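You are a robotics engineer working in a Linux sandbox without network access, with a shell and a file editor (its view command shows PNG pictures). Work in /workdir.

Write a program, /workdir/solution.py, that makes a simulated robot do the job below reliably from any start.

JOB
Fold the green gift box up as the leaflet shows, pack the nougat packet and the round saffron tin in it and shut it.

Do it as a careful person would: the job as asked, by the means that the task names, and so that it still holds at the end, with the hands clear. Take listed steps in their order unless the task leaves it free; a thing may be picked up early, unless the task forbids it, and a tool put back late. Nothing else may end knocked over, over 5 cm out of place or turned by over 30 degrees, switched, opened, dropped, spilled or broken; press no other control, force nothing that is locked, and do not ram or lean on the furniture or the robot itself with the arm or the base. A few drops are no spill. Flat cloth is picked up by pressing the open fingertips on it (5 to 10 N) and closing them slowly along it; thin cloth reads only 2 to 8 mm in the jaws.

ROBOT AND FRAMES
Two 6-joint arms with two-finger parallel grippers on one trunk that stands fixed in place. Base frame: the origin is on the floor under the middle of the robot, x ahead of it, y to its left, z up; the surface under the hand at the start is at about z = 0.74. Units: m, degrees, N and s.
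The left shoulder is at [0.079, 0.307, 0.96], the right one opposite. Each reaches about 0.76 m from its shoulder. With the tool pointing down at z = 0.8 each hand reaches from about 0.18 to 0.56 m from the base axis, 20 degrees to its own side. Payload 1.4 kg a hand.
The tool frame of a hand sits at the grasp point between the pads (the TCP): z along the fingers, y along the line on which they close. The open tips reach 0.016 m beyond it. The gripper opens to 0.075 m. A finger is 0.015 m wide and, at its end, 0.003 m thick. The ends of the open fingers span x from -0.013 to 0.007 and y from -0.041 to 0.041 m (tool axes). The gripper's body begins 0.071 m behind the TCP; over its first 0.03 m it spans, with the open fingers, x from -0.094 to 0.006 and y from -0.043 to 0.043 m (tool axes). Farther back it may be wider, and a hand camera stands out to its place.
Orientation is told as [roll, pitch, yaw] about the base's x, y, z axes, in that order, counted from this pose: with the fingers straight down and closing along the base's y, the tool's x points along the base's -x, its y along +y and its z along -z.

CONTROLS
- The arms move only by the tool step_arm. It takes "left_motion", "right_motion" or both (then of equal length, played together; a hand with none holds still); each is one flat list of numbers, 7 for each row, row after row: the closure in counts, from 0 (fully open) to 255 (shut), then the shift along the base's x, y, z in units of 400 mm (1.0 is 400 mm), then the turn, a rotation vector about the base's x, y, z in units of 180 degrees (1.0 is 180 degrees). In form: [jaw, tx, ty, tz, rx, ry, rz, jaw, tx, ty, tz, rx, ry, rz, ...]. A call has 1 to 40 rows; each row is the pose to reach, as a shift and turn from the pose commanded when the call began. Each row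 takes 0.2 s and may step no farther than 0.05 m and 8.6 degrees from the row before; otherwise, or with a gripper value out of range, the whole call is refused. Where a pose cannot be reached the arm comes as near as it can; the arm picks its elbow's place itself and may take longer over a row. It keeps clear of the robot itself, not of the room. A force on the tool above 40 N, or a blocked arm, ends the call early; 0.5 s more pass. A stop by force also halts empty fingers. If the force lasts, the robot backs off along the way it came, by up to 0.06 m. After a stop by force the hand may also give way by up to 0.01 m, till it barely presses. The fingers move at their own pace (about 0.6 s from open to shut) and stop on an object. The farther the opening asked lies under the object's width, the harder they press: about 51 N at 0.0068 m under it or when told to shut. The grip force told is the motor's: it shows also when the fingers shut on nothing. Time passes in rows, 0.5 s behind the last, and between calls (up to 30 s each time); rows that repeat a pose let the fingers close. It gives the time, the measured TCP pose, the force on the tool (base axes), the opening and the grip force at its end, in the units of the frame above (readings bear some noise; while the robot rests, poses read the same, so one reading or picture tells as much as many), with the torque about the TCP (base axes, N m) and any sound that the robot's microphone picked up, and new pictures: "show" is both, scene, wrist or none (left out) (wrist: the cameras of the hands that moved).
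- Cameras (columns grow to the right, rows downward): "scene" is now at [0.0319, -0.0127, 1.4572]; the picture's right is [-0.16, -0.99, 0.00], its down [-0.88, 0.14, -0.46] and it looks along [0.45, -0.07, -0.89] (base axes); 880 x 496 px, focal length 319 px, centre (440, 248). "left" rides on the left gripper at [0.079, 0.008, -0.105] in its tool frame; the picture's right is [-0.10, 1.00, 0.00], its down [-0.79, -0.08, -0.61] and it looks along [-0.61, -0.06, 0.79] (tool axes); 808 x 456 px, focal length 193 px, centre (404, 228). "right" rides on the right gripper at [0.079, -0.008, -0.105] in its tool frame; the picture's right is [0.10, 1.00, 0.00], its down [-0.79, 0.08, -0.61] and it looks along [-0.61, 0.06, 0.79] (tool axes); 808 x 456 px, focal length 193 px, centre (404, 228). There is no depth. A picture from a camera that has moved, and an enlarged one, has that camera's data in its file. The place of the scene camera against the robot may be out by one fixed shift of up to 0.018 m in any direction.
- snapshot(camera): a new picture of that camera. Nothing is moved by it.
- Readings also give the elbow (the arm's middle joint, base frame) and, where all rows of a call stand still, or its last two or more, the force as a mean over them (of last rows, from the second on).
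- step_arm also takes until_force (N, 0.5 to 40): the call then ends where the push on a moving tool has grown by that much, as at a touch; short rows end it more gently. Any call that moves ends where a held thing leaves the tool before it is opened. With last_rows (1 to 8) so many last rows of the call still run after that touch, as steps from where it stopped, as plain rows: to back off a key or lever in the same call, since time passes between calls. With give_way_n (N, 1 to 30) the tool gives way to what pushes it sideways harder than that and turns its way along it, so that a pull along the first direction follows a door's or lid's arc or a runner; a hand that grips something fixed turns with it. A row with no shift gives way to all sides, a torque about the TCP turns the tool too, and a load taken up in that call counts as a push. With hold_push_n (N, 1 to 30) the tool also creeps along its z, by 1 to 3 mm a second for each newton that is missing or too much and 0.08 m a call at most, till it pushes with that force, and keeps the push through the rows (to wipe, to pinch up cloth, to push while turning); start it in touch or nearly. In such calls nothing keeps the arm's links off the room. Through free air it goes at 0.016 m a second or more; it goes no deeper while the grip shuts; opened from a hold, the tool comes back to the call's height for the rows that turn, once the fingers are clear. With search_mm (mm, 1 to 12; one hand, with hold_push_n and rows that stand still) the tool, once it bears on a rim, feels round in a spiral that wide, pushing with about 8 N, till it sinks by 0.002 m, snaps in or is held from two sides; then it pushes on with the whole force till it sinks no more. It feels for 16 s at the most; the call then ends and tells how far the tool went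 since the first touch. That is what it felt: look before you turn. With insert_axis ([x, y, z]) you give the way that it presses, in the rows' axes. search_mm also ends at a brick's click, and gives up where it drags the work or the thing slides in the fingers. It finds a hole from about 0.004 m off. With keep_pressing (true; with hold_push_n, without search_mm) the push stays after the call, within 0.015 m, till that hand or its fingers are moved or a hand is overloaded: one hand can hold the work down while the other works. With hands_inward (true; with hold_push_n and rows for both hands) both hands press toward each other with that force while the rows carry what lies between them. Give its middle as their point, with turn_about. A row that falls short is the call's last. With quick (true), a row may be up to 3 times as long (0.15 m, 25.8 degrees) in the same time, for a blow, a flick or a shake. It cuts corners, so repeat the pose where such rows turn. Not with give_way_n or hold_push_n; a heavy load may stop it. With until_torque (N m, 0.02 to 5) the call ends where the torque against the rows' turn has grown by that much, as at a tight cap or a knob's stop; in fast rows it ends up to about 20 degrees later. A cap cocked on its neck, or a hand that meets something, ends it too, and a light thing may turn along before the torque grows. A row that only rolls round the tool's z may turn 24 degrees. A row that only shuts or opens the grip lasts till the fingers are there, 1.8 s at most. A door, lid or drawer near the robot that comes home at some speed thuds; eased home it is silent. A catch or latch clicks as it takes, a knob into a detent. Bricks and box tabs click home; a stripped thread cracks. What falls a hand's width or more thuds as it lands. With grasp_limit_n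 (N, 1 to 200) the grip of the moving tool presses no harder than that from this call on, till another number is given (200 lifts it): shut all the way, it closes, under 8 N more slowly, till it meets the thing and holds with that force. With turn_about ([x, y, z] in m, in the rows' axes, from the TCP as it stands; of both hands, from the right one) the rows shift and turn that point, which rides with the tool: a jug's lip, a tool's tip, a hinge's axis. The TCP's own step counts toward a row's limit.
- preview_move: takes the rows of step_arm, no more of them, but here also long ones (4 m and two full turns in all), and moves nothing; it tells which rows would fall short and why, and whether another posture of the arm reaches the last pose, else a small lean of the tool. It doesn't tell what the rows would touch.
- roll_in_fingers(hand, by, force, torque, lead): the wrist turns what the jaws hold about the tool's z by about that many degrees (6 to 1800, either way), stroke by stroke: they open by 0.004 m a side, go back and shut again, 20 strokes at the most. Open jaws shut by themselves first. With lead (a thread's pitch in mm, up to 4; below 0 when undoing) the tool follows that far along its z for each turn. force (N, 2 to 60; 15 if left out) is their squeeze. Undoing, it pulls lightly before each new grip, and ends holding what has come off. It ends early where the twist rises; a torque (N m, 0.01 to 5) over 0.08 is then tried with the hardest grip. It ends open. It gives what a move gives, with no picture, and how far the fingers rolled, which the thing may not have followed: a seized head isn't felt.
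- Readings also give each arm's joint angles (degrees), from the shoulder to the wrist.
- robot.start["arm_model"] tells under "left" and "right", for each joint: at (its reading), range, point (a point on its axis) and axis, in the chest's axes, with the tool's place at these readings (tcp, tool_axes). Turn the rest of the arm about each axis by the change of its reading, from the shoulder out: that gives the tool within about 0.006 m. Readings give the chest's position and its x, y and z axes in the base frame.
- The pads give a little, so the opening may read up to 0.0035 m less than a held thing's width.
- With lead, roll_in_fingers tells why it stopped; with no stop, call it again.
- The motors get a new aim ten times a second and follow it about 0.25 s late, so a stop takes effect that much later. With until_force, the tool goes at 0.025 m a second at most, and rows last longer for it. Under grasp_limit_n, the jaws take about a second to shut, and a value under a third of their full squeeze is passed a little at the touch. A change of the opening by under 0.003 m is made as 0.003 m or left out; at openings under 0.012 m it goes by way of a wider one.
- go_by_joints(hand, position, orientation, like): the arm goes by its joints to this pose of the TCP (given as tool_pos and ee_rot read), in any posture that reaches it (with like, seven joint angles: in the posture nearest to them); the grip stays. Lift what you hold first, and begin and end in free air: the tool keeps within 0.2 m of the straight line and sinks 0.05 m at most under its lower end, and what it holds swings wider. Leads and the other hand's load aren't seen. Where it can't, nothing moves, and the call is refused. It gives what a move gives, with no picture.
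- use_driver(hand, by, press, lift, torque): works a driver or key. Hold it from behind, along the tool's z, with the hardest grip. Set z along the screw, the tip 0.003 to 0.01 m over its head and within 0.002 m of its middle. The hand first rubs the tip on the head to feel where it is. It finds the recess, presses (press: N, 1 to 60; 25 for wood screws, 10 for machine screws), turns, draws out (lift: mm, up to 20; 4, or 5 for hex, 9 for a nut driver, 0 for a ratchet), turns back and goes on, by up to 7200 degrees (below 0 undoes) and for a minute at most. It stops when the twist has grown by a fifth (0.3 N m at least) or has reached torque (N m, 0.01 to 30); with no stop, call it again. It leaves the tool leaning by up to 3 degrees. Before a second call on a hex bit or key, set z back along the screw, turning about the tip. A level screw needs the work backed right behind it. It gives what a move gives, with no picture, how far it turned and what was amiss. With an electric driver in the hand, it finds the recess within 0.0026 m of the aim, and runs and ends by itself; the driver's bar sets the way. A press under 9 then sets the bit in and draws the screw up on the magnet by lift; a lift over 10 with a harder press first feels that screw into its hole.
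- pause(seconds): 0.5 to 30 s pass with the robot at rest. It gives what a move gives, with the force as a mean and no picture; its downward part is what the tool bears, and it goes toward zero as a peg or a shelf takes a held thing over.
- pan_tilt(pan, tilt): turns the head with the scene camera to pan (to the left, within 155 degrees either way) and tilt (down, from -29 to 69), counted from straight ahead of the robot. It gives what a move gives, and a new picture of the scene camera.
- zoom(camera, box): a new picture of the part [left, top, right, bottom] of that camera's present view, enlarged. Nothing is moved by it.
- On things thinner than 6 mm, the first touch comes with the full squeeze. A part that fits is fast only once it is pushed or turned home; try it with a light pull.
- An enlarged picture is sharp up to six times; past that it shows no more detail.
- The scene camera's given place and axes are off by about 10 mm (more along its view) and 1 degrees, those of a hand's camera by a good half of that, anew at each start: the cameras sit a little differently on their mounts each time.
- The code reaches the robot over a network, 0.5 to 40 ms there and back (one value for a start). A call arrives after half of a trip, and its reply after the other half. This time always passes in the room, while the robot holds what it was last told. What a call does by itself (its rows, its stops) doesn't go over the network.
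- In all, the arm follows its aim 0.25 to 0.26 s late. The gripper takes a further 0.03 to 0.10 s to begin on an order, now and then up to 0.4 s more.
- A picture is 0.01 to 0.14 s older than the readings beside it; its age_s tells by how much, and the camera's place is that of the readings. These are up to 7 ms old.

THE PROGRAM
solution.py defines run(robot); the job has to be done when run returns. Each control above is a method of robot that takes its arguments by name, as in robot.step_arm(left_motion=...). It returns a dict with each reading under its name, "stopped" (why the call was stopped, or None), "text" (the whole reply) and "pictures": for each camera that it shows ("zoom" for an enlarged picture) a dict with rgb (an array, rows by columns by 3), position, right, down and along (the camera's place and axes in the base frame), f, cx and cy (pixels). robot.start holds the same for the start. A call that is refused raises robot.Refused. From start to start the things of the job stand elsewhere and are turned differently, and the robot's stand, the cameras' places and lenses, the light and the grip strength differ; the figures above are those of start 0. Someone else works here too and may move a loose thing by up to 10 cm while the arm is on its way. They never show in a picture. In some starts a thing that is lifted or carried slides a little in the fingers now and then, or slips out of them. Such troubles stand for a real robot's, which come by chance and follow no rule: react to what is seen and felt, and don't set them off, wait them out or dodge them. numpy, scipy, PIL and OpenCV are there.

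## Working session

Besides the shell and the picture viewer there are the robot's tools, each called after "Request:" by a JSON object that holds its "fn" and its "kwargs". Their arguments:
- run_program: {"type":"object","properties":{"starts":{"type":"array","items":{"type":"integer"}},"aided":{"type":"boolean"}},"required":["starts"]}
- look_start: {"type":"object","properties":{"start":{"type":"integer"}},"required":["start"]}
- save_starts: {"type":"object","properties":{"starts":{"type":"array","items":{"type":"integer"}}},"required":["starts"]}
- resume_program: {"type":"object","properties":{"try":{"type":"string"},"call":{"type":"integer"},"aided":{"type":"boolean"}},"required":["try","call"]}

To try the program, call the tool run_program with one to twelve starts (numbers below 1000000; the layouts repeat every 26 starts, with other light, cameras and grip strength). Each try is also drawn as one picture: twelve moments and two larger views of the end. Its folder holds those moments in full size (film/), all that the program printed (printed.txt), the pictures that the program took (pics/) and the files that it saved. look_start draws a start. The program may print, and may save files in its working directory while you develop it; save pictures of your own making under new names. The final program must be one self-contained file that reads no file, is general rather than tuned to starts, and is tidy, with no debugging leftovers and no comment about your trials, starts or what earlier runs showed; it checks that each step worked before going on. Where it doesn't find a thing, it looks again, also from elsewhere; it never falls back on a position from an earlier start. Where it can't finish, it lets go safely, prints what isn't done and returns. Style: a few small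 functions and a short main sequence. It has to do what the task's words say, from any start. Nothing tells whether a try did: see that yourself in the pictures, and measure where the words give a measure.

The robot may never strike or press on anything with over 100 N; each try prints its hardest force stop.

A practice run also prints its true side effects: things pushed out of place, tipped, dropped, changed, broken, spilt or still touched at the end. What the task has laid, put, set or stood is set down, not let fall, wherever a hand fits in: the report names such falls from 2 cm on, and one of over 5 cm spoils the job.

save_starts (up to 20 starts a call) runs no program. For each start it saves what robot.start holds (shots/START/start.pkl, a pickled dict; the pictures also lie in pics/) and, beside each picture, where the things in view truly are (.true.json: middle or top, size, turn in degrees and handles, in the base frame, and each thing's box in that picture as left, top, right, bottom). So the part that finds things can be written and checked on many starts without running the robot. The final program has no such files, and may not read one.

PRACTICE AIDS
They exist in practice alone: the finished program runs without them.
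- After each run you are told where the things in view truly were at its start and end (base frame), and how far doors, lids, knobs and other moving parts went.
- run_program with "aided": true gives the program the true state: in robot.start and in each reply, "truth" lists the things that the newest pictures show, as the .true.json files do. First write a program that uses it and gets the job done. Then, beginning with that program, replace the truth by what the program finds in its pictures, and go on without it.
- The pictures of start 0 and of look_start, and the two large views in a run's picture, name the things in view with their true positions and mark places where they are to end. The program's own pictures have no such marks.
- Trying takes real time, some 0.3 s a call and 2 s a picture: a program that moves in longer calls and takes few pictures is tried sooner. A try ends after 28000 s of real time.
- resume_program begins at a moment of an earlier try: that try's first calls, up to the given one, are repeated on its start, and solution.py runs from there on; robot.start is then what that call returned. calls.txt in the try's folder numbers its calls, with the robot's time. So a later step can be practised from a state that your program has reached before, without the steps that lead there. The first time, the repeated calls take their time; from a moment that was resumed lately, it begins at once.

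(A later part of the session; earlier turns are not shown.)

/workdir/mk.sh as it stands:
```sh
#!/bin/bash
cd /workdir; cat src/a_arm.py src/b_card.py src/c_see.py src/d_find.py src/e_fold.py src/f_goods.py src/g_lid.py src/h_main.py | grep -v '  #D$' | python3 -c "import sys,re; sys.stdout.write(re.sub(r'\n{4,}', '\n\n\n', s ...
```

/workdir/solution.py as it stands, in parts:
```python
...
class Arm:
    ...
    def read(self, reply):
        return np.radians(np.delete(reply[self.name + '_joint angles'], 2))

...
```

View /tmp/m.png

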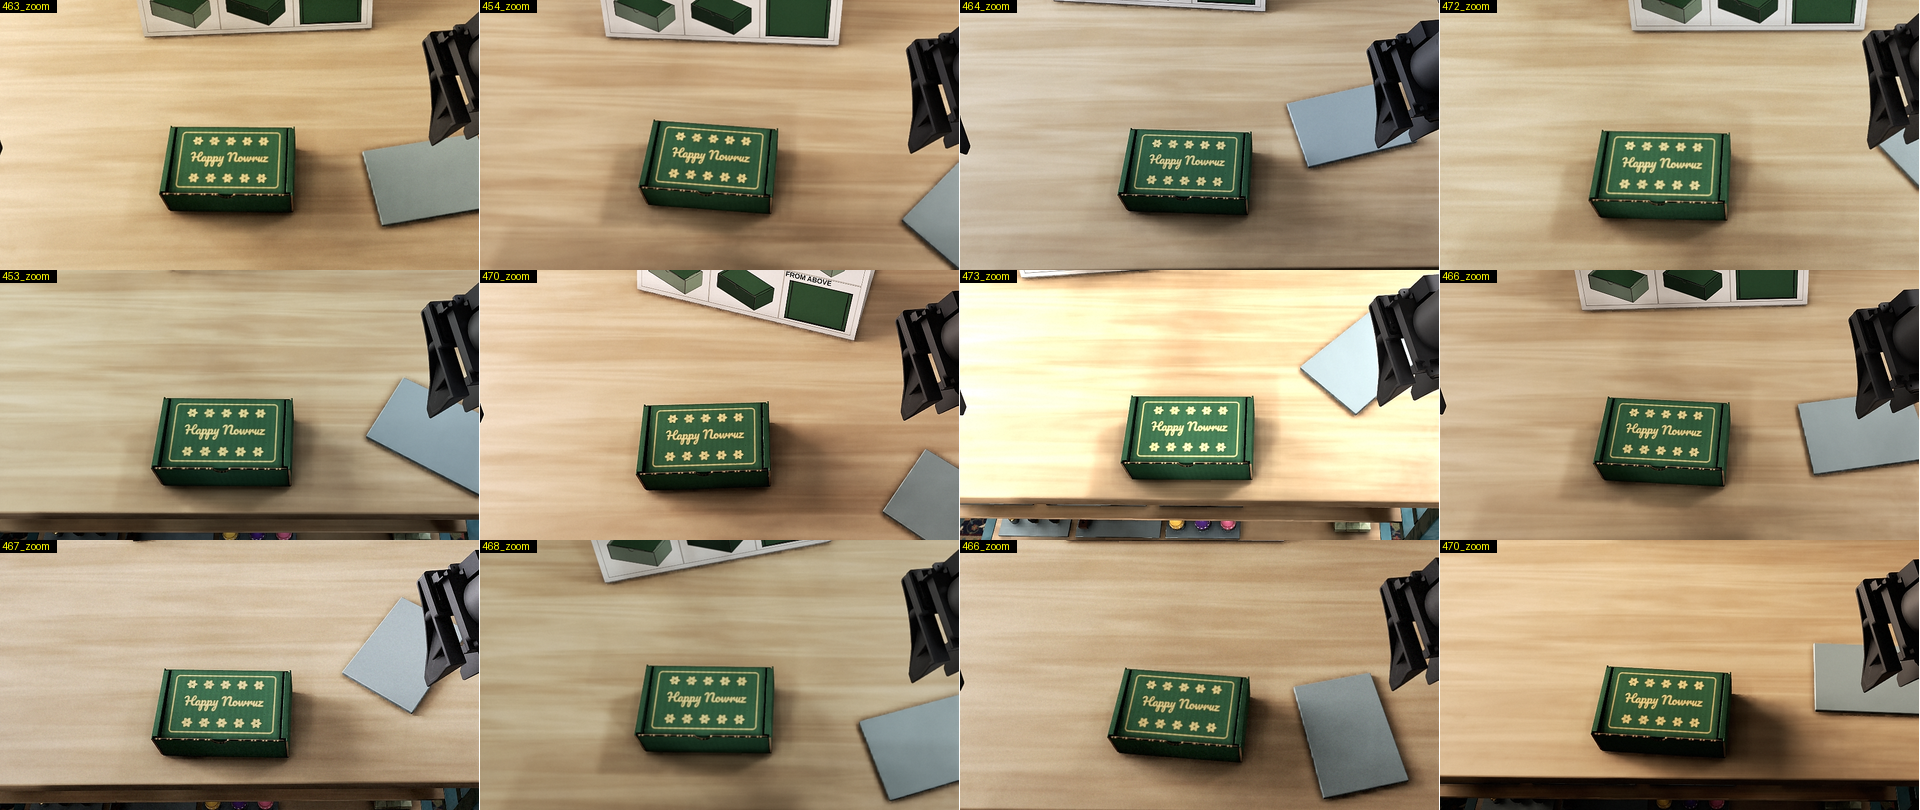

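```bash
cd /workdir && ./mk.sh && cp solution.py /tmp/final_145.py && rm -rf /tmp/src_145 && cp -r src /tmp/src_145 && grep -n "LOG\|#D\|pickle\|open(\| T(\|SAW\|LOOKED\|traceback" solution.py; awk 'length>140' solution.py | wc -l; python3 - <<'E'
import ast,re
s=open('/workdir/solution.py').read(); t=ast.parse(s)
names=[n.name for n in ast.walk(t) if isinstance(n,(ast.FunctionDef,ast.ClassDef))]
print('unused',[n for n in names if len(re.findall(r'\b%s\b'%n,s))<2])
import builtins
defined=set(dir(builtins))|{n.id for n in ast.walk(t) if isinstance(n,ast.Name) and isinstance(n.ctx,ast.Store)}|set(names)|{a.arg for n in ast.walk(t) if isinstance(n,ast.arguments) for a in n.args+[x for x in (n.vararg,n.kwarg) if x]}|{(a.asname or a.name) for n in ast.walk(t) if isinstance(n,(ast.Import,ast.ImportFrom)) for a in n.names}|{n.name for n in ast.walk(t) if isinstance(n,ast.ExceptHandler)}
print('undefined',{n.id for n in ast.walk(t) if isinstance(n,ast.Name)}-defined)
E
sed -n '/    def send/,/    def move/p' solution.py
```

```text
 1394  8851 67174 solution.py
0
unused ['run']
undefined set()
    def send(self, targets, options):
        """One call with the first of the targets (rows of {side: joints and jaw}); gives those that remain."""
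        (motions, met, sent), before = self.rows_for(targets), self.reply
        try:
            self.reply = self.robot.step_arm(**motions, **options)
        except self.robot.Refused as refusal:
            self.abandon(refusal)
        self.clicks += self.reply['text'].count('click')
        stopped, short = self.reply['stopped'], FELL_SHORT.search(self.reply['text'])
        jolted = any(self.was_jolted(side, before) for side in NAME if side not in targets[0])
        for side, arm in self.arms.items():
            arm.sent = arm.read(self.reply) if stopped or jolted else sent[int(short[2]) if short else -1][side]
            arm.astray |= not stopped and (jolted or bool(short) and arm.name == short[1])
        if jolted or 'left the tool' in (stopped or ''):
            row = re.search(r'row (\d+)', self.reply['text'])
            return self.ease_into(targets[met[int(row[1]) - 1 if row else -2]:])
        if stopped or short:
            self.abandon(stopped or short[0])
        return targets[met[-1]:]

    def was_jolted(self, side, before):
        """Whether a hand at rest has stopped the last call, or has given way from its press; both arms then go slack."""
        if self.reply['stopped']:
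            return NAME[side] + ' hand' in self.reply['stopped']
        pressed, presses = (reply[NAME[side] + '_ft_force'][2] for reply in (before, self.reply))
        return self.at(side).force[2] < -14 and pressed > 10 and presses < 6

    def ease_into(self, targets):
        """The targets for both arms, after rows that slowly build the forces up again."""
        rows = [{side: row.get(side, arm.target) for side, arm in self.arms.items()} for row in targets]
        slack = {side: np.r_[arm.sent, rows[0][side][6]] for side, arm in self.arms.items()}
        return [{side: slack[side] + t * (rows[0][side] - slack[side]) for side in NAME} for t in np.arange(1, 6) / 6] + rows

    def abandon(self, why):
        """Give a move up, and count on from where the arms are."""
        for side, arm in self.arms.items():
            arm.wanted, arm.lead = arm.read(self.reply), np.zeros(6)
            arm.pose = self.pose_of(side, arm.wanted, arm.pose.slack())
        raise Failed('a move ended early: %s' % why)

    def move(self, paths, step=12, swing=False, hold=1, **options):
```

Request:
{"fn": "run_program", "kwargs": {"starts": [156,157,158,163,167,169,170,171,172,173,175,181]}}

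```text
start 156: the program ran to its end; ended at 1062 s after 413 calls; force stops 0; side effects: none; picture: runs/145_start156/film.png
truly, at the start (base frame, m): green gift box middle [0.345, 0.05, 0.741], turned -90.0 degrees; nougat packet middle [0.385, -0.315, 0.756], turned -75.0 degrees; green gift box inside top [0.349, 0.05, 0.743], turned -90.0 degrees; round saffron tin middle [0.296, -0.338, 0.756], turned -75.0 degrees; green gift box front wall middle [0.259, 0.05, 0.741], turned to 0.0 degrees (shut 90.0, open 0.0); sweets board middle [0.339, -0.327, 0.744], turned -75.0 degrees; green gift box left front ear middle [0.26, 0.165, 0.741], turned to -0.0 degrees (shut 90.0, open 0.0); green gift box right inner wall middle [0.345, -0.138, 0.741], turned to 0.0 degrees (shut 90.0, open 0.0); green gift box right front ear middle [0.26, -0.065, 0.741], turned to -0.0 degrees (shut 90.0, open 0.0); green gift box left outer wall middle [0.345, 0.173, 0.741], turned to -0.0 degrees (shut 90.0, open 0.0); green gift box right wall top middle [0.345, -0.106, 0.741], turned to 0.0 degrees (shut 90.0, open 0.0); green gift box right outer wall middle [0.345, -0.073, 0.741], turned to -0.0 degrees (shut 90.0, open 0.0); green gift box back wall middle [0.431, 0.05, 0.741], turned to -0.0 degrees (shut 90.0, open 0.0); green gift box left wall top middle [0.345, 0.206, 0.741], turned to 0.0 degrees (shut 90.0, open 0.0); green gift box left back ear middle [0.43, 0.165, 0.741], turned to 0.0 degrees (shut 90.0, open 0.0); green gift box left inner wall middle [0.345, 0.238, 0.741], turned to 0.0 degrees (shut 90.0, open 0.0)
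truly, at the end (base frame, m): green gift box middle [0.391, 0.129, 0.741], turned -90.0 degrees; nougat packet middle [0.389, 0.161, 0.751], turned 0.0 degrees; green gift box inside top [0.395, 0.129, 0.743], turned -90.0 degrees; round saffron tin middle [0.393, 0.098, 0.751], turned -153.0 degrees; green gift box left wall top middle [0.39, 0.219, 0.801], turned to 81.1 degrees (shut 90.0, open 0.0); green gift box right wall top middle [0.391, 0.039, 0.801], turned to 79.5 degrees (shut 90.0, open 0.0); green gift box left front ear middle [0.358, 0.219, 0.77], turned to 89.5 degrees (shut 90.0, open 0.0); green gift box left outer wall middle [0.39, 0.222, 0.771], turned to 89.6 degrees (shut 90.0, open 0.0); green gift box left inner wall middle [0.39, 0.215, 0.773], turned to 98.1 degrees (shut 90.0, open 0.0); green gift box right outer wall middle [0.391, 0.035, 0.771], turned to 89.6 degrees (shut 90.0, open 0.0); green gift box right front ear middle [0.36, 0.039, 0.77], turned to 89.5 degrees (shut 90.0, open 0.0); green gift box left lid wing middle [0.391, 0.208, 0.777], turned to 96.4 degrees (shut 90.0, open 0.0); sweets board middle [0.339, -0.327, 0.744], turned -75.0 degrees; green gift box right inner wall middle [0.391, 0.042, 0.773], turned to 99.6 degrees (shut 90.0, open 0.0); green gift box left back ear middle [0.421, 0.219, 0.769], turned to 89.5 degrees (shut 90.0, open 0.0); green gift box right lid wing middle [0.392, 0.052, 0.777], turned to 103.3 degrees (shut 90.0, open 0.0)
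truly, parts that move: green gift box front wall turns from 90 (shut) to 0 (open) degrees: 0 at the start, 0 to 161.5 on the way, 89.3 at the end; green gift box left front ear turns from 90 (shut) to 0 (open) degrees: -0 at the start, -78.9 to 157.9 on the way, 89.5 at the end; green gift box right inner wall turns from 90 (shut) to 0 (open) degrees: 0 at the start, 0 to 111.3 on the way, 99.6 at the end; green gift box right front ear turns from 90 (shut) to 0 (open) degrees: -0 at the start, -78.9 to 155.3 on the way, 89.5 at the end; green gift box left outer wall turns from 90 (shut) to 0 (open) degrees: -0 at the start, -2 to 90.4 on the way, 89.6 at the end; green gift box right wall top turns from 90 (shut) to 0 (open) degrees: 0 at the start, -0.1 to 96.3 on the way, 79.5 at the end; green gift box right outer wall turns from 90 (shut) to 0 (open) degrees: -0 at the start, -1.5 to 90.6 on the way, 89.6 at the end; green gift box back wall turns from 90 (shut) to 0 (open) degrees: -0 at the start, -0 to 162.4 on the way, 91.3 at the end
The box is folded, packed and shut.

start 157: the program ran to its end; ended at 1014 s after 402 calls; force stops 0; side effects: none; picture: runs/145_start157/film.png
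truly, at the start (base frame, m): green gift box middle [0.395, 0.15, 0.741], turned -90.0 degrees; nougat packet middle [0.414, -0.289, 0.756], turned 154.0 degrees; green gift box inside top [0.399, 0.15, 0.743], turned -90.0 degrees; round saffron tin middle [0.456, -0.206, 0.756], turned 154.0 degrees; green gift box front wall middle [0.309, 0.15, 0.741], turned to 0.0 degrees (shut 90.0, open 0.0); green gift box left front ear middle [0.31, 0.265, 0.741], turned to -0.0 degrees (shut 90.0, open 0.0); green gift box left outer wall middle [0.395, 0.273, 0.741], turned to -0.0 degrees (shut 90.0, open 0.0); green gift box back wall middle [0.481, 0.15, 0.741], turned to -0.0 degrees (shut 90.0, open 0.0); green gift box right front ear middle [0.31, 0.035, 0.741], turned to -0.0 degrees (shut 90.0, open 0.0); green gift box right outer wall middle [0.395, 0.027, 0.741], turned to -0.0 degrees (shut 90.0, open 0.0); green gift box left wall top middle [0.395, 0.306, 0.741], turned to 0.0 degrees (shut 90.0, open 0.0); green gift box left back ear middle [0.48, 0.265, 0.741], turned to 0.0 degrees (shut 90.0, open 0.0); green gift box right wall top middle [0.395, -0.006, 0.741], turned to 0.0 degrees (shut 90.0, open 0.0); green gift box left inner wall middle [0.395, 0.338, 0.741], turned to 0.0 degrees (shut 90.0, open 0.0); green gift box right back ear middle [0.48, 0.035, 0.741], turned to 0.0 degrees (shut 90.0, open 0.0); green gift box right inner wall middle [0.395, -0.038, 0.741], turned to 0.0 degrees (shut 90.0, open 0.0)
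truly, at the end (base frame, m): green gift box middle [0.382, 0.135, 0.741], turned -91.0 degrees; nougat packet middle [0.384, 0.168, 0.751], turned -179.0 degrees; green gift box inside top [0.386, 0.135, 0.743], turned -91.0 degrees; round saffron tin middle [0.384, 0.104, 0.751], turned 155.0 degrees; sweets board middle [0.436, -0.246, 0.744], turned 154.0 degrees; green gift box right wall top middle [0.381, 0.045, 0.801], turned to 79.6 degrees (shut 90.0, open 0.0); green gift box left wall top middle [0.383, 0.225, 0.801], turned to 80.4 degrees (shut 90.0, open 0.0); green gift box right outer wall middle [0.381, 0.042, 0.771], turned to 89.6 degrees (shut 90.0, open 0.0); green gift box left front ear middle [0.351, 0.226, 0.77], turned to 89.5 degrees (shut 90.0, open 0.0); green gift box right front ear middle [0.349, 0.045, 0.77], turned to 89.5 degrees (shut 90.0, open 0.0); green gift box left outer wall middle [0.383, 0.229, 0.771], turned to 89.6 degrees (shut 90.0, open 0.0); green gift box right inner wall middle [0.381, 0.049, 0.773], turned to 99.6 degrees (shut 90.0, open 0.0); green gift box left inner wall middle [0.383, 0.222, 0.773], turned to 98.9 degrees (shut 90.0, open 0.0); green gift box right back ear middle [0.412, 0.045, 0.769], turned to 89.5 degrees (shut 90.0, open 0.0); green gift box right lid wing middle [0.382, 0.058, 0.777], turned to 103.3 degrees (shut 90.0, open 0.0); green gift box left lid wing middle [0.384, 0.215, 0.777], turned to 95.9 degrees (shut 90.0, open 0.0)
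truly, parts that move: green gift box front wall turns from 90 (shut) to 0 (open) degrees: 0 at the start, 0 to 161.5 on the way, 89.3 at the end; green gift box left front ear turns from 90 (shut) to 0 (open) degrees: -0 at the start, -78.9 to 159.5 on the way, 89.5 at the end; green gift box left outer wall turns from 90 (shut) to 0 (open) degrees: -0 at the start, -1.6 to 90.4 on the way, 89.6 at the end; green gift box back wall turns from 90 (shut) to 0 (open) degrees: -0 at the start, -0 to 162.6 on the way, 90.9 at the end; green gift box right front ear turns from 90 (shut) to 0 (open) degrees: -0 at the start, -78.9 to 155.6 on the way, 89.5 at the end; green gift box right outer wall turns from 90 (shut) to 0 (open) degrees: -0 at the start, -1.4 to 90.4 on the way, 89.6 at the end; green gift box left wall top turns from 90 (shut) to 0 (open) degrees: 0 at the start, -0.1 to 99.3 on the way, 80.4 at the end; green gift box left back ear turns from 90 (shut) to 0 (open) degrees: 0 at the start, -78.8 to 157.5 on the way, 89.5 at the end
The box is folded, packed and shut.

start 158: the program ran to its end; ended at 1075 s after 424 calls; force stops 0; side effects: none; picture: runs/145_start158/film.png
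truly, at the start (base frame, m): green gift box middle [0.395, 0.05, 0.741], turned -90.0 degrees; nougat packet middle [0.522, -0.403, 0.756], turned -141.0 degrees; green gift box inside top [0.399, 0.05, 0.743], turned -90.0 degrees; round saffron tin middle [0.464, -0.331, 0.756], turned -141.0 degrees; green gift box left inner wall middle [0.395, 0.238, 0.741], turned to 0.0 degrees (shut 90.0, open 0.0); green gift box left wall top middle [0.395, 0.206, 0.741], turned to 0.0 degrees (shut 90.0, open 0.0); green gift box left outer wall middle [0.395, 0.173, 0.741], turned to -0.0 degrees (shut 90.0, open 0.0); green gift box left front ear middle [0.31, 0.165, 0.741], turned to -0.0 degrees (shut 90.0, open 0.0); green gift box left back ear middle [0.48, 0.165, 0.741], turned to 0.0 degrees (shut 90.0, open 0.0); sweets board middle [0.492, -0.366, 0.744], turned -141.0 degrees; green gift box left lid wing middle [0.566, 0.153, 0.741], turned to 0.0 degrees (shut 90.0, open 0.0)
truly, at the end (base frame, m): green gift box middle [0.375, 0.126, 0.741], turned -89.0 degrees; green gift box inside top [0.379, 0.127, 0.743], turned -89.0 degrees; green gift box left wall top middle [0.374, 0.217, 0.801], turned to 79.7 degrees (shut 90.0, open 0.0); green gift box right wall top middle [0.376, 0.036, 0.801], turned to 79.6 degrees (shut 90.0, open 0.0); green gift box left outer wall middle [0.374, 0.22, 0.771], turned to 89.6 degrees (shut 90.0, open 0.0); green gift box left front ear middle [0.342, 0.216, 0.77], turned to 89.5 degrees (shut 90.0, open 0.0); green gift box left inner wall middle [0.374, 0.213, 0.773], turned to 99.5 degrees (shut 90.0, open 0.0); green gift box left lid wing middle [0.375, 0.206, 0.777], turned to 96.0 degrees (shut 90.0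, open 0.0); green gift box left back ear middle [0.405, 0.217, 0.769], turned to 89.5 degrees (shut 90.0, open 0.0); green gift box right outer wall middle [0.376, 0.033, 0.771], turned to 89.6 degrees (shut 90.0, open 0.0); green gift box right front ear middle [0.344, 0.036, 0.77], turned to 89.5 degrees (shut 90.0, open 0.0); green gift box right inner wall middle [0.376, 0.04, 0.773], turned to 99.5 degrees (shut 90.0, open 0.0); green gift box right lid wing middle [0.377, 0.049, 0.777], turned to 103.3 degrees (shut 90.0, open 0.0); green gift box right back ear middle [0.407, 0.037, 0.769], turned to 89.5 degrees (shut 90.0, open 0.0); green gift box lid middle [0.376, 0.126, 0.798], turned to 91.5 degrees (shut 90.0, open 0.0); sweets board middle [0.492, -0.366, 0.744], turned -141.0 degrees
truly, parts that move: green gift box left inner wall turns from 90 (shut) to 0 (open) degrees: 0 at the start, 0 to 106.8 on the way, 99.5 at the end; green gift box left wall top turns from 90 (shut) to 0 (open) degrees: 0 at the start, 0 to 99.4 on the way, 79.7 at the end; green gift box left outer wall turns from 90 (shut) to 0 (open) degrees: -0 at the start, -0.9 to 90.5 on the way, 89.6 at the end; green gift box left front ear turns from 90 (shut) to 0 (open) degrees: -0 at the start, -78.9 to 155.6 on the way, 89.5 at the end; green gift box left back ear turns from 90 (shut) to 0 (open) degrees: 0 at the start, -78.1 to 156.9 on the way, 89.5 at the end; green gift box left lid wing turns from 90 (shut) to 0 (open) degrees: 0 at the start, -0.9 to 172 on the way, 96 at the end; green gift box right inner wall turns from 90 (shut) to 0 (open) degrees: 0 at the start, 0 to 110.8 on the way, 99.5 at the end; green gift box right wall top turns from 90 (shut) to 0 (open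) degrees: 0 at the start, -0.2 to 95.8 on the way, 79.6 at the end
The box is folded, packed and shut.

start 163: the program ran to its end; ended at 1067 s after 423 calls; force stops 1, the hardest at 40 N; side effects: none; picture: runs/145_start163/film.png
truly, at the start (base frame, m): green gift box middle [0.395, 0.1, 0.741], turned -90.0 degrees; nougat packet middle [0.407, -0.232, 0.756], turned -4.0 degrees; green gift box inside top [0.399, 0.1, 0.743], turned -90.0 degrees; round saffron tin middle [0.4, -0.325, 0.756], turned -4.0 degrees; sweets board middle [0.403, -0.28, 0.744], turned -4.0 degrees; green gift box front wall middle [0.309, 0.1, 0.741], turned to 0.0 degrees (shut 90.0, open 0.0); green gift box right front ear middle [0.31, -0.015, 0.741], turned to -0.0 degrees (shut 90.0, open 0.0); green gift box right inner wall middle [0.395, -0.088, 0.741], turned to 0.0 degrees (shut 90.0, open 0.0); green gift box right wall top middle [0.395, -0.056, 0.741], turned to 0.0 degrees (shut 90.0, open 0.0); green gift box right outer wall middle [0.395, -0.023, 0.741], turned to -0.0 degrees (shut 90.0, open 0.0); green gift box left front ear middle [0.31, 0.215, 0.741], turned to -0.0 degrees (shut 90.0, open 0.0); green gift box left outer wall middle [0.395, 0.223, 0.741], turned to -0.0 degrees (shut 90.0, open 0.0); green gift box back wall middle [0.481, 0.1, 0.741], turned to -0.0 degrees (shut 90.0, open 0.0); green gift box right back ear middle [0.48, -0.015, 0.741], turned to 0.0 degrees (shut 90.0, open 0.0); green gift box left wall top middle [0.395, 0.256, 0.741], turned to 0.0 degrees (shut 90.0, open 0.0); green gift box left inner wall middle [0.395, 0.288, 0.741], turned to 0.0 degrees (shut 90.0, open 0.0)
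truly, at the end (base frame, m): green gift box middle [0.394, 0.123, 0.741], turned -88.0 degrees; nougat packet middle [0.393, 0.155, 0.751], turned 3.0 degrees; green gift box inside top [0.398, 0.123, 0.743], turned -88.0 degrees; round saffron tin middle [0.389, 0.09, 0.751], turned 1.0 degrees; green gift box left wall top middle [0.39, 0.213, 0.801], turned to 79.8 degrees (shut 90.0, open 0.0); sweets board middle [0.403, -0.28, 0.744], turned -4.0 degrees; green gift box right wall top middle [0.398, 0.032, 0.801], turned to 78.7 degrees (shut 90.0, open 0.0); green gift box left outer wall middle [0.39, 0.216, 0.771], turned to 89.6 degrees (shut 90.0, open 0.0); green gift box left front ear middle [0.359, 0.211, 0.77], turned to 89.5 degrees (shut 90.0, open 0.0); green gift box left inner wall middle [0.391, 0.209, 0.773], turned to 99.4 degrees (shut 90.0, open 0.0); green gift box left lid wing middle [0.392, 0.202, 0.777], turned to 96.4 degrees (shut 90.0, open 0.0); green gift box left back ear middle [0.422, 0.214, 0.769], turned to 89.5 degrees (shut 90.0, open 0.0); green gift box right front ear middle [0.366, 0.031, 0.77], turned to 89.5 degrees (shut 90.0, open 0.0); green gift box right outer wall middle [0.398, 0.029, 0.771], turned to 89.6 degrees (shut 90.0, open 0.0); green gift box right inner wall middle [0.398, 0.036, 0.773], turned to 100.5 degrees (shut 90.0, open 0.0); green gift box right lid wing middle [0.398, 0.046, 0.777], turned to 103.3 degrees (shut 90.0, open 0.0)
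truly, parts that move: green gift box front wall turns from 90 (shut) to 0 (open) degrees: 0 at the start, 0 to 161.6 on the way, 89.3 at the end; green gift box right front ear turns from 90 (shut) to 0 (open) degrees: -0 at the start, -78.9 to 148.1 on the way, 89.5 at the end; green gift box right inner wall turns from 90 (shut) to 0 (open) degrees: 0 at the start, 0 to 111.3 on the way, 100.5 at the end; green gift box right wall top turns from 90 (shut) to 0 (open) degrees: 0 at the start, -0.1 to 89.3 on the way, 78.7 at the end; green gift box right outer wall turns from 90 (shut) to 0 (open) degrees: -0 at the start, -1 to 90.6 on the way, 89.6 at the end; green gift box left front ear turns from 90 (shut) to 0 (open) degrees: -0 at the start, -78.9 to 157.7 on the way, 89.5 at the end; green gift box left outer wall turns from 90 (shut) to 0 (open) degrees: -0 at the start, -1.4 to 90.4 on the way, 89.6 at the end; green gift box back wall turns from 90 (shut) to 0 (open) degrees: -0 at the start, -0 to 162.4 on the way, 91.3 at the end
The box is folded, packed and shut.

start 167: the program ran to its end; ended at 1052 s after 414 calls; force stops 0; side effects: none; picture: runs/145_start167/film.png
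truly, at the start (base frame, m): green gift box middle [0.395, 0.15, 0.741], turned -90.0 degrees; nougat packet middle [0.467, -0.281, 0.756], turned -174.0 degrees; green gift box inside top [0.399, 0.15, 0.743], turned -90.0 degrees; round saffron tin middle [0.457, -0.188, 0.756], turned -174.0 degrees; green gift box front wall middle [0.309, 0.15, 0.741], turned to 0.0 degrees (shut 90.0, open 0.0); green gift box left front ear middle [0.31, 0.265, 0.741], turned to -0.0 degrees (shut 90.0, open 0.0); green gift box left outer wall middle [0.395, 0.273, 0.741], turned to -0.0 degrees (shut 90.0, open 0.0); green gift box back wall middle [0.481, 0.15, 0.741], turned to -0.0 degrees (shut 90.0, open 0.0); green gift box right front ear middle [0.31, 0.035, 0.741], turned to -0.0 degrees (shut 90.0, open 0.0); green gift box right outer wall middle [0.395, 0.027, 0.741], turned to -0.0 degrees (shut 90.0, open 0.0); green gift box left wall top middle [0.395, 0.306, 0.741], turned to 0.0 degrees (shut 90.0, open 0.0); green gift box left back ear middle [0.48, 0.265, 0.741], turned to 0.0 degrees (shut 90.0, open 0.0); green gift box right wall top middle [0.395, -0.006, 0.741], turned to 0.0 degrees (shut 90.0, open 0.0); green gift box right back ear middle [0.48, 0.035, 0.741], turned to 0.0 degrees (shut 90.0, open 0.0); green gift box left inner wall middle [0.395, 0.338, 0.741], turned to 0.0 degrees (shut 90.0, open 0.0); green gift box right inner wall middle [0.395, -0.038, 0.741], turned to 0.0 degrees (shut 90.0, open 0.0)
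truly, at the end (base frame, m): green gift box middle [0.389, 0.128, 0.741], turned -90.0 degrees; green gift box inside top [0.393, 0.128, 0.743], turned -90.0 degrees; sweets board middle [0.462, -0.233, 0.744], turned -174.0 degrees; green gift box left wall top middle [0.389, 0.218, 0.801], turned to 80.8 degrees (shut 90.0, open 0.0); green gift box right wall top middle [0.39, 0.037, 0.801], turned to 80.3 degrees (shut 90.0, open 0.0); green gift box left front ear middle [0.357, 0.218, 0.77], turned to 89.5 degrees (shut 90.0, open 0.0); green gift box left outer wall middle [0.389, 0.221, 0.771], turned to 89.6 degrees (shut 90.0, open 0.0); green gift box right outer wall middle [0.39, 0.034, 0.771], turned to 89.6 degrees (shut 90.0, open 0.0); green gift box right front ear middle [0.358, 0.037, 0.77], turned to 89.5 degrees (shut 90.0, open 0.0); green gift box left inner wall middle [0.389, 0.214, 0.773], turned to 98.4 degrees (shut 90.0, open 0.0); green gift box right inner wall middle [0.39, 0.041, 0.773], turned to 98.9 degrees (shut 90.0, open 0.0); green gift box left lid wing middle [0.39, 0.207, 0.777], turned to 96.4 degrees (shut 90.0, open 0.0); green gift box right lid wing middle [0.39, 0.051, 0.777], turned to 103.3 degrees (shut 90.0, open 0.0); green gift box right back ear middle [0.421, 0.038, 0.769], turned to 89.5 degrees (shut 90.0, open 0.0); green gift box left back ear middle [0.42, 0.218, 0.769], turned to 89.5 degrees (shut 90.0, open 0.0); green gift box lid middle [0.39, 0.128, 0.798], turned to 91.5 degrees (shut 90.0, open 0.0)
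truly, parts that move: green gift box front wall turns from 90 (shut) to 0 (open) degrees: 0 at the start, 0 to 161.5 on the way, 89.3 at the end; green gift box left front ear turns from 90 (shut) to 0 (open) degrees: -0 at the start, -78.9 to 156.4 on the way, 89.5 at the end; green gift box left outer wall turns from 90 (shut) to 0 (open) degrees: -0 at the start, -1.1 to 90.4 on the way, 89.6 at the end; green gift box back wall turns from 90 (shut) to 0 (open) degrees: -0 at the start, -0.1 to 162.3 on the way, 91.3 at the end; green gift box right front ear turns from 90 (shut) to 0 (open) degrees: -0 at the start, -78.9 to 152.2 on the way, 89.5 at the end; green gift box right outer wall turns from 90 (shut) to 0 (open) degrees: -0 at the start, -0.2 to 90.6 on the way, 89.6 at the end; green gift box left wall top turns from 90 (shut) to 0 (open) degrees: 0 at the start, -0.1 to 99 on the way, 80.8 at the end; green gift box left back ear turns from 90 (shut) to 0 (open) degrees: 0 at the start, -78.2 to 157.5 on the way, 89.5 at the end
The box is folded, packed and shut.

start 169: the program ran to its end; ended at 1031 s after 404 calls; force stops 0; side effects: none; picture: runs/145_start169/film.png
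truly, at the start (base frame, m): green gift box middle [0.395, 0.1, 0.741], turned -90.0 degrees; nougat packet middle [0.498, -0.268, 0.756], turned -31.0 degrees; green gift box inside top [0.399, 0.1, 0.743], turned -90.0 degrees; round saffron tin middle [0.45, -0.348, 0.756], turned -31.0 degrees; green gift box front wall middle [0.309, 0.1, 0.741], turned to 0.0 degrees (shut 90.0, open 0.0); green gift box right front ear middle [0.31, -0.015, 0.741], turned to -0.0 degrees (shut 90.0, open 0.0); green gift box left front ear middle [0.31, 0.215, 0.741], turned to -0.0 degrees (shut 90.0, open 0.0); green gift box right outer wall middle [0.395, -0.023, 0.741], turned to -0.0 degrees (shut 90.0, open 0.0); green gift box left outer wall middle [0.395, 0.223, 0.741], turned to -0.0 degrees (shut 90.0, open 0.0); green gift box back wall middle [0.481, 0.1, 0.741], turned to -0.0 degrees (shut 90.0, open 0.0); green gift box right wall top middle [0.395, -0.056, 0.741], turned to 0.0 degrees (shut 90.0, open 0.0); green gift box left wall top middle [0.395, 0.256, 0.741], turned to 0.0 degrees (shut 90.0, open 0.0); green gift box right back ear middle [0.48, -0.015, 0.741], turned to 0.0 degrees (shut 90.0, open 0.0); green gift box right inner wall middle [0.395, -0.088, 0.741], turned to 0.0 degrees (shut 90.0, open 0.0); green gift box left back ear middle [0.48, 0.215, 0.741], turned to 0.0 degrees (shut 90.0, open 0.0); green gift box left inner wall middle [0.395, 0.288, 0.741], turned to 0.0 degrees (shut 90.0, open 0.0)
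truly, at the end (base frame, m): green gift box middle [0.394, 0.114, 0.741], turned -96.0 degrees; green gift box inside top [0.398, 0.114, 0.743], turned -96.0 degrees; round saffron tin middle [0.392, 0.084, 0.751], turned -33.0 degrees; green gift box left wall top middle [0.404, 0.204, 0.801], turned to 80.0 degrees (shut 90.0, open 0.0); green gift box right wall top middle [0.385, 0.025, 0.801], turned to 79.6 degrees (shut 90.0, open 0.0); green gift box left front ear middle [0.372, 0.207, 0.77], turned to 89.5 degrees (shut 90.0, open 0.0); green gift box left outer wall middle [0.405, 0.207, 0.771], turned to 89.6 degrees (shut 90.0, open 0.0); green gift box left inner wall middle [0.404, 0.2, 0.773], turned to 99.2 degrees (shut 90.0, open 0.0); green gift box left lid wing middle [0.404, 0.194, 0.777], turned to 95.7 degrees (shut 90.0, open 0.0); green gift box right outer wall middle [0.384, 0.021, 0.771], turned to 89.6 degrees (shut 90.0, open 0.0); green gift box right front ear middle [0.353, 0.028, 0.77], turned to 89.5 degrees (shut 90.0, open 0.0); green gift box left back ear middle [0.435, 0.201, 0.769], turned to 89.5 degrees (shut 90.0, open 0.0); green gift box right inner wall middle [0.385, 0.029, 0.773], turned to 99.6 degrees (shut 90.0, open 0.0); green gift box right back ear middle [0.416, 0.021, 0.769], turned to 89.5 degrees (shut 90.0, open 0.0); green gift box right lid wing middle [0.387, 0.038, 0.777], turned to 103.3 degrees (shut 90.0, open 0.0); sweets board middle [0.473, -0.309, 0.744], turned -31.0 degrees
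truly, parts that move: green gift box front wall turns from 90 (shut) to 0 (open) degrees: 0 at the start, 0 to 161.7 on the way, 89.3 at the end; green gift box right front ear turns from 90 (shut) to 0 (open) degrees: -0 at the start, -78.9 to 156 on the way, 89.5 at the end; green gift box left front ear turns from 90 (shut) to 0 (open) degrees: -0 at the start, -78.9 to 156.6 on the way, 89.5 at the end; green gift box right outer wall turns from 90 (shut) to 0 (open) degrees: -0 at the start, -2 to 90.5 on the way, 89.6 at the end; green gift box left outer wall turns from 90 (shut) to 0 (open) degrees: -0 at the start, -1.5 to 90.5 on the way, 89.6 at the end; green gift box back wall turns from 90 (shut) to 0 (open) degrees: -0 at the start, -0 to 162.2 on the way, 90.9 at the end; green gift box right wall top turns from 90 (shut) to 0 (open) degrees: 0 at the start, -0.1 to 96.3 on the way, 79.6 at the end; green gift box left wall top turns from 90 (shut) to 0 (open) degrees: 0 at the start, -0.1 to 99.3 on the way, 80 at the end
The box is folded, packed and shut.

start 170: the program ran to its end; ended at 1059 s after 412 calls; force stops 0; side effects: none; picture: runs/145_start170/film.png
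truly, at the start (base frame, m): green gift box middle [0.345, 0.1, 0.741], turned -90.0 degrees; nougat packet middle [0.34, -0.329, 0.756], turned -171.0 degrees; green gift box inside top [0.349, 0.1, 0.743], turned -90.0 degrees; round saffron tin middle [0.325, -0.237, 0.756], turned -171.0 degrees; sweets board middle [0.332, -0.281, 0.744], turned -171.0 degrees; green gift box right inner wall middle [0.345, -0.088, 0.741], turned to 0.0 degrees (shut 90.0, open 0.0); green gift box right wall top middle [0.345, -0.056, 0.741], turned to 0.0 degrees (shut 90.0, open 0.0); green gift box right outer wall middle [0.345, -0.023, 0.741], turned to -0.0 degrees (shut 90.0, open 0.0); green gift box left inner wall middle [0.345, 0.288, 0.741], turned to 0.0 degrees (shut 90.0, open 0.0); green gift box right back ear middle [0.43, -0.015, 0.741], turned to 0.0 degrees (shut 90.0, open 0.0); green gift box right front ear middle [0.26, -0.015, 0.741], turned to -0.0 degrees (shut 90.0, open 0.0); green gift box left wall top middle [0.345, 0.256, 0.741], turned to 0.0 degrees (shut 90.0, open 0.0); green gift box left front ear middle [0.26, 0.215, 0.741], turned to -0.0 degrees (shut 90.0, open 0.0); green gift box left outer wall middle [0.345, 0.223, 0.741], turned to -0.0 degrees (shut 90.0, open 0.0); green gift box right lid wing middle [0.516, -0.004, 0.741], turned to 0.0 degrees (shut 90.0, open 0.0); green gift box left back ear middle [0.43, 0.215, 0.741], turned to 0.0 degrees (shut 90.0, open 0.0)
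truly, at the end (base frame, m): green gift box middle [0.415, 0.11, 0.741], turned -91.0 degrees; nougat packet middle [0.417, 0.143, 0.751], turned -180.0 degrees; green gift box inside top [0.419, 0.109, 0.743], turned -91.0 degrees; round saffron tin middle [0.419, 0.081, 0.751], turned -128.0 degrees; sweets board middle [0.332, -0.281, 0.744], turned -171.0 degrees; green gift box right wall top middle [0.413, 0.019, 0.801], turned to 80.6 degrees (shut 90.0, open 0.0); green gift box left wall top middle [0.416, 0.2, 0.801], turned to 79.6 degrees (shut 90.0, open 0.0); green gift box right front ear middle [0.381, 0.02, 0.77], turned to 89.5 degrees (shut 90.0, open 0.0); green gift box right outer wall middle [0.413, 0.016, 0.771], turned to 89.6 degrees (shut 90.0, open 0.0); green gift box left front ear middle [0.385, 0.2, 0.77], turned to 89.5 degrees (shut 90.0, open 0.0); green gift box left outer wall middle [0.417, 0.203, 0.771], turned to 89.6 degrees (shut 90.0, open 0.0); green gift box right inner wall middle [0.413, 0.023, 0.773], turned to 98.6 degrees (shut 90.0, open 0.0); green gift box left inner wall middle [0.416, 0.196, 0.773], turned to 99.5 degrees (shut 90.0, open 0.0); green gift box right lid wing middle [0.414, 0.033, 0.777], turned to 103.3 degrees (shut 90.0, open 0.0); green gift box left lid wing middle [0.417, 0.189, 0.777], turned to 95.8 degrees (shut 90.0, open 0.0); green gift box left back ear middle [0.448, 0.199, 0.769], turned to 89.5 degrees (shut 90.0, open 0.0)
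truly, parts that move: green gift box right inner wall turns from 90 (shut) to 0 (open) degrees: 0 at the start, 0 to 111.9 on the way, 98.6 at the end; green gift box right wall top turns from 90 (shut) to 0 (open) degrees: 0 at the start, -0.1 to 97.8 on the way, 80.6 at the end; green gift box right outer wall turns from 90 (shut) to 0 (open) degrees: -0 at the start, -1.4 to 90.6 on the way, 89.6 at the end; green gift box left inner wall turns from 90 (shut) to 0 (open) degrees: 0 at the start, 0 to 104.6 on the way, 99.5 at the end; green gift box right back ear turns from 90 (shut) to 0 (open) degrees: 0 at the start, -77.8 to 157.8 on the way, 89.5 at the end; green gift box right front ear turns from 90 (shut) to 0 (open) degrees: -0 at the start, -78.9 to 154.6 on the way, 89.5 at the end; green gift box left wall top turns from 90 (shut) to 0 (open) degrees: 0 at the start, -0.1 to 99.6 on the way, 79.6 at the end; green gift box left front ear turns from 90 (shut) to 0 (open) degrees: -0 at the start, -78.9 to 157.4 on the way, 89.5 at the end
The box is folded, packed and shut.

start 171: the program ran to its end; ended at 1028 s after 388 calls; force stops 0; side effects: none; picture: runs/145_start171/film.png
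truly, at the start (base frame, m): green gift box middle [0.445, 0.15, 0.741], turned -90.0 degrees; nougat packet middle [0.539, -0.248, 0.756], turned 72.0 degrees; green gift box inside top [0.449, 0.15, 0.743], turned -90.0 degrees; round saffron tin middle [0.627, -0.277, 0.756], turned 72.0 degrees; green gift box left inner wall middle [0.445, 0.338, 0.741], turned to 0.0 degrees (shut 90.0, open 0.0); green gift box left front ear middle [0.36, 0.265, 0.741], turned to -0.0 degrees (shut 90.0, open 0.0); green gift box left wall top middle [0.445, 0.306, 0.741], turned to 0.0 degrees (shut 90.0, open 0.0); green gift box left outer wall middle [0.445, 0.273, 0.741], turned to -0.0 degrees (shut 90.0, open 0.0); green gift box front wall middle [0.359, 0.15, 0.741], turned to 0.0 degrees (shut 90.0, open 0.0); green gift box left back ear middle [0.53, 0.265, 0.741], turned to 0.0 degrees (shut 90.0, open 0.0)
truly, at the end (base frame, m): green gift box middle [0.382, 0.098, 0.741], turned -89.0 degrees; nougat packet middle [0.539, -0.248, 0.756], turned 72.0 degrees; green gift box inside top [0.386, 0.098, 0.743], turned -89.0 degrees; round saffron tin middle [0.627, -0.277, 0.756], turned 72.0 degrees; green gift box right lid wing middle [0.464, -0.004, 0.852], turned to -4.0 degrees (shut 90.0, open 0.0); green gift box right wall top middle [0.384, 0.008, 0.801], turned to 79.7 degrees (shut 90.0, open 0.0); green gift box right front ear middle [0.352, 0.007, 0.77], turned to 89.5 degrees (shut 90.0, open 0.0); green gift box right outer wall middle [0.384, 0.004, 0.771], turned to 89.6 degrees (shut 90.0, open 0.0); green gift box left lid wing middle [0.457, 0.203, 0.852], turned to 0.4 degrees (shut 90.0, open 0.0); green gift box right inner wall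 middle [0.384, 0.012, 0.773], turned to 99.5 degrees (shut 90.0, open 0.0); green gift box left wall top middle [0.38, 0.188, 0.801], turned to 79.7 degrees (shut 90.0, open 0.0); green gift box left outer wall middle [0.38, 0.191, 0.771], turned to 89.6 degrees (shut 90.0, open 0.0); green gift box left front ear middle [0.348, 0.187, 0.77], turned to 89.5 degrees (shut 90.0, open 0.0); green gift box left inner wall middle [0.38, 0.184, 0.773], turned to 99.5 degrees (shut 90.0, open 0.0); green gift box left back ear middle [0.412, 0.189, 0.77], turned to 89.5 degrees (shut 90.0, open 0.0); green gift box tuck flap middle [0.489, 0.1, 0.927], turned to -0.0 degrees (shut 90.0, open 0.0)
truly, parts that move: green gift box left inner wall turns from 90 (shut) to 0 (open) degrees: 0 at the start, 0 to 104.6 on the way, 99.5 at the end; green gift box left front ear turns from 90 (shut) to 0 (open) degrees: -0 at the start, -78.9 to 156 on the way, 89.5 at the end; green gift box left wall top turns from 90 (shut) to 0 (open) degrees: 0 at the start, -0.1 to 99.5 on the way, 79.7 at the end; green gift box left outer wall turns from 90 (shut) to 0 (open) degrees: -0 at the start, -1.4 to 90.4 on the way, 89.6 at the end; green gift box front wall turns from 90 (shut) to 0 (open) degrees: 0 at the start, 0 to 161.6 on the way, 89 at the end; green gift box left back ear turns from 90 (shut) to 0 (open) degrees: 0 at the start, -77.6 to 161.6 on the way, 89.5 at the end; green gift box right inner wall turns from 90 (shut) to 0 (open) degrees: 0 at the start, 0 to 109.3 on the way, 99.5 at the end; green gift box right wall top turns from 90 (shut) to 0 (open) degrees: 0 at the start, -0.1 to 94.6 on the way, 79.7 at the end
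Interrupted: the hand has lost sight of the nougat packet
Interrupted: the hand has lost sight of the nougat packet
Interrupted: the hand has lost sight of the nougat packet
Interrupted: the hand has lost sight of the nougat packet
Interrupted: the hand has lost sight of the nougat packet
Interrupted: the hand has lost sight of the nougat packet
Stopped: a step failed 6 times. Not done: pack the nougat packet, pack the saffron tin, shut the lid.

start 172: the program ran to its end; ended at 1026 s after 403 calls; force stops 0; side effects: none; picture: runs/145_start172/film.png
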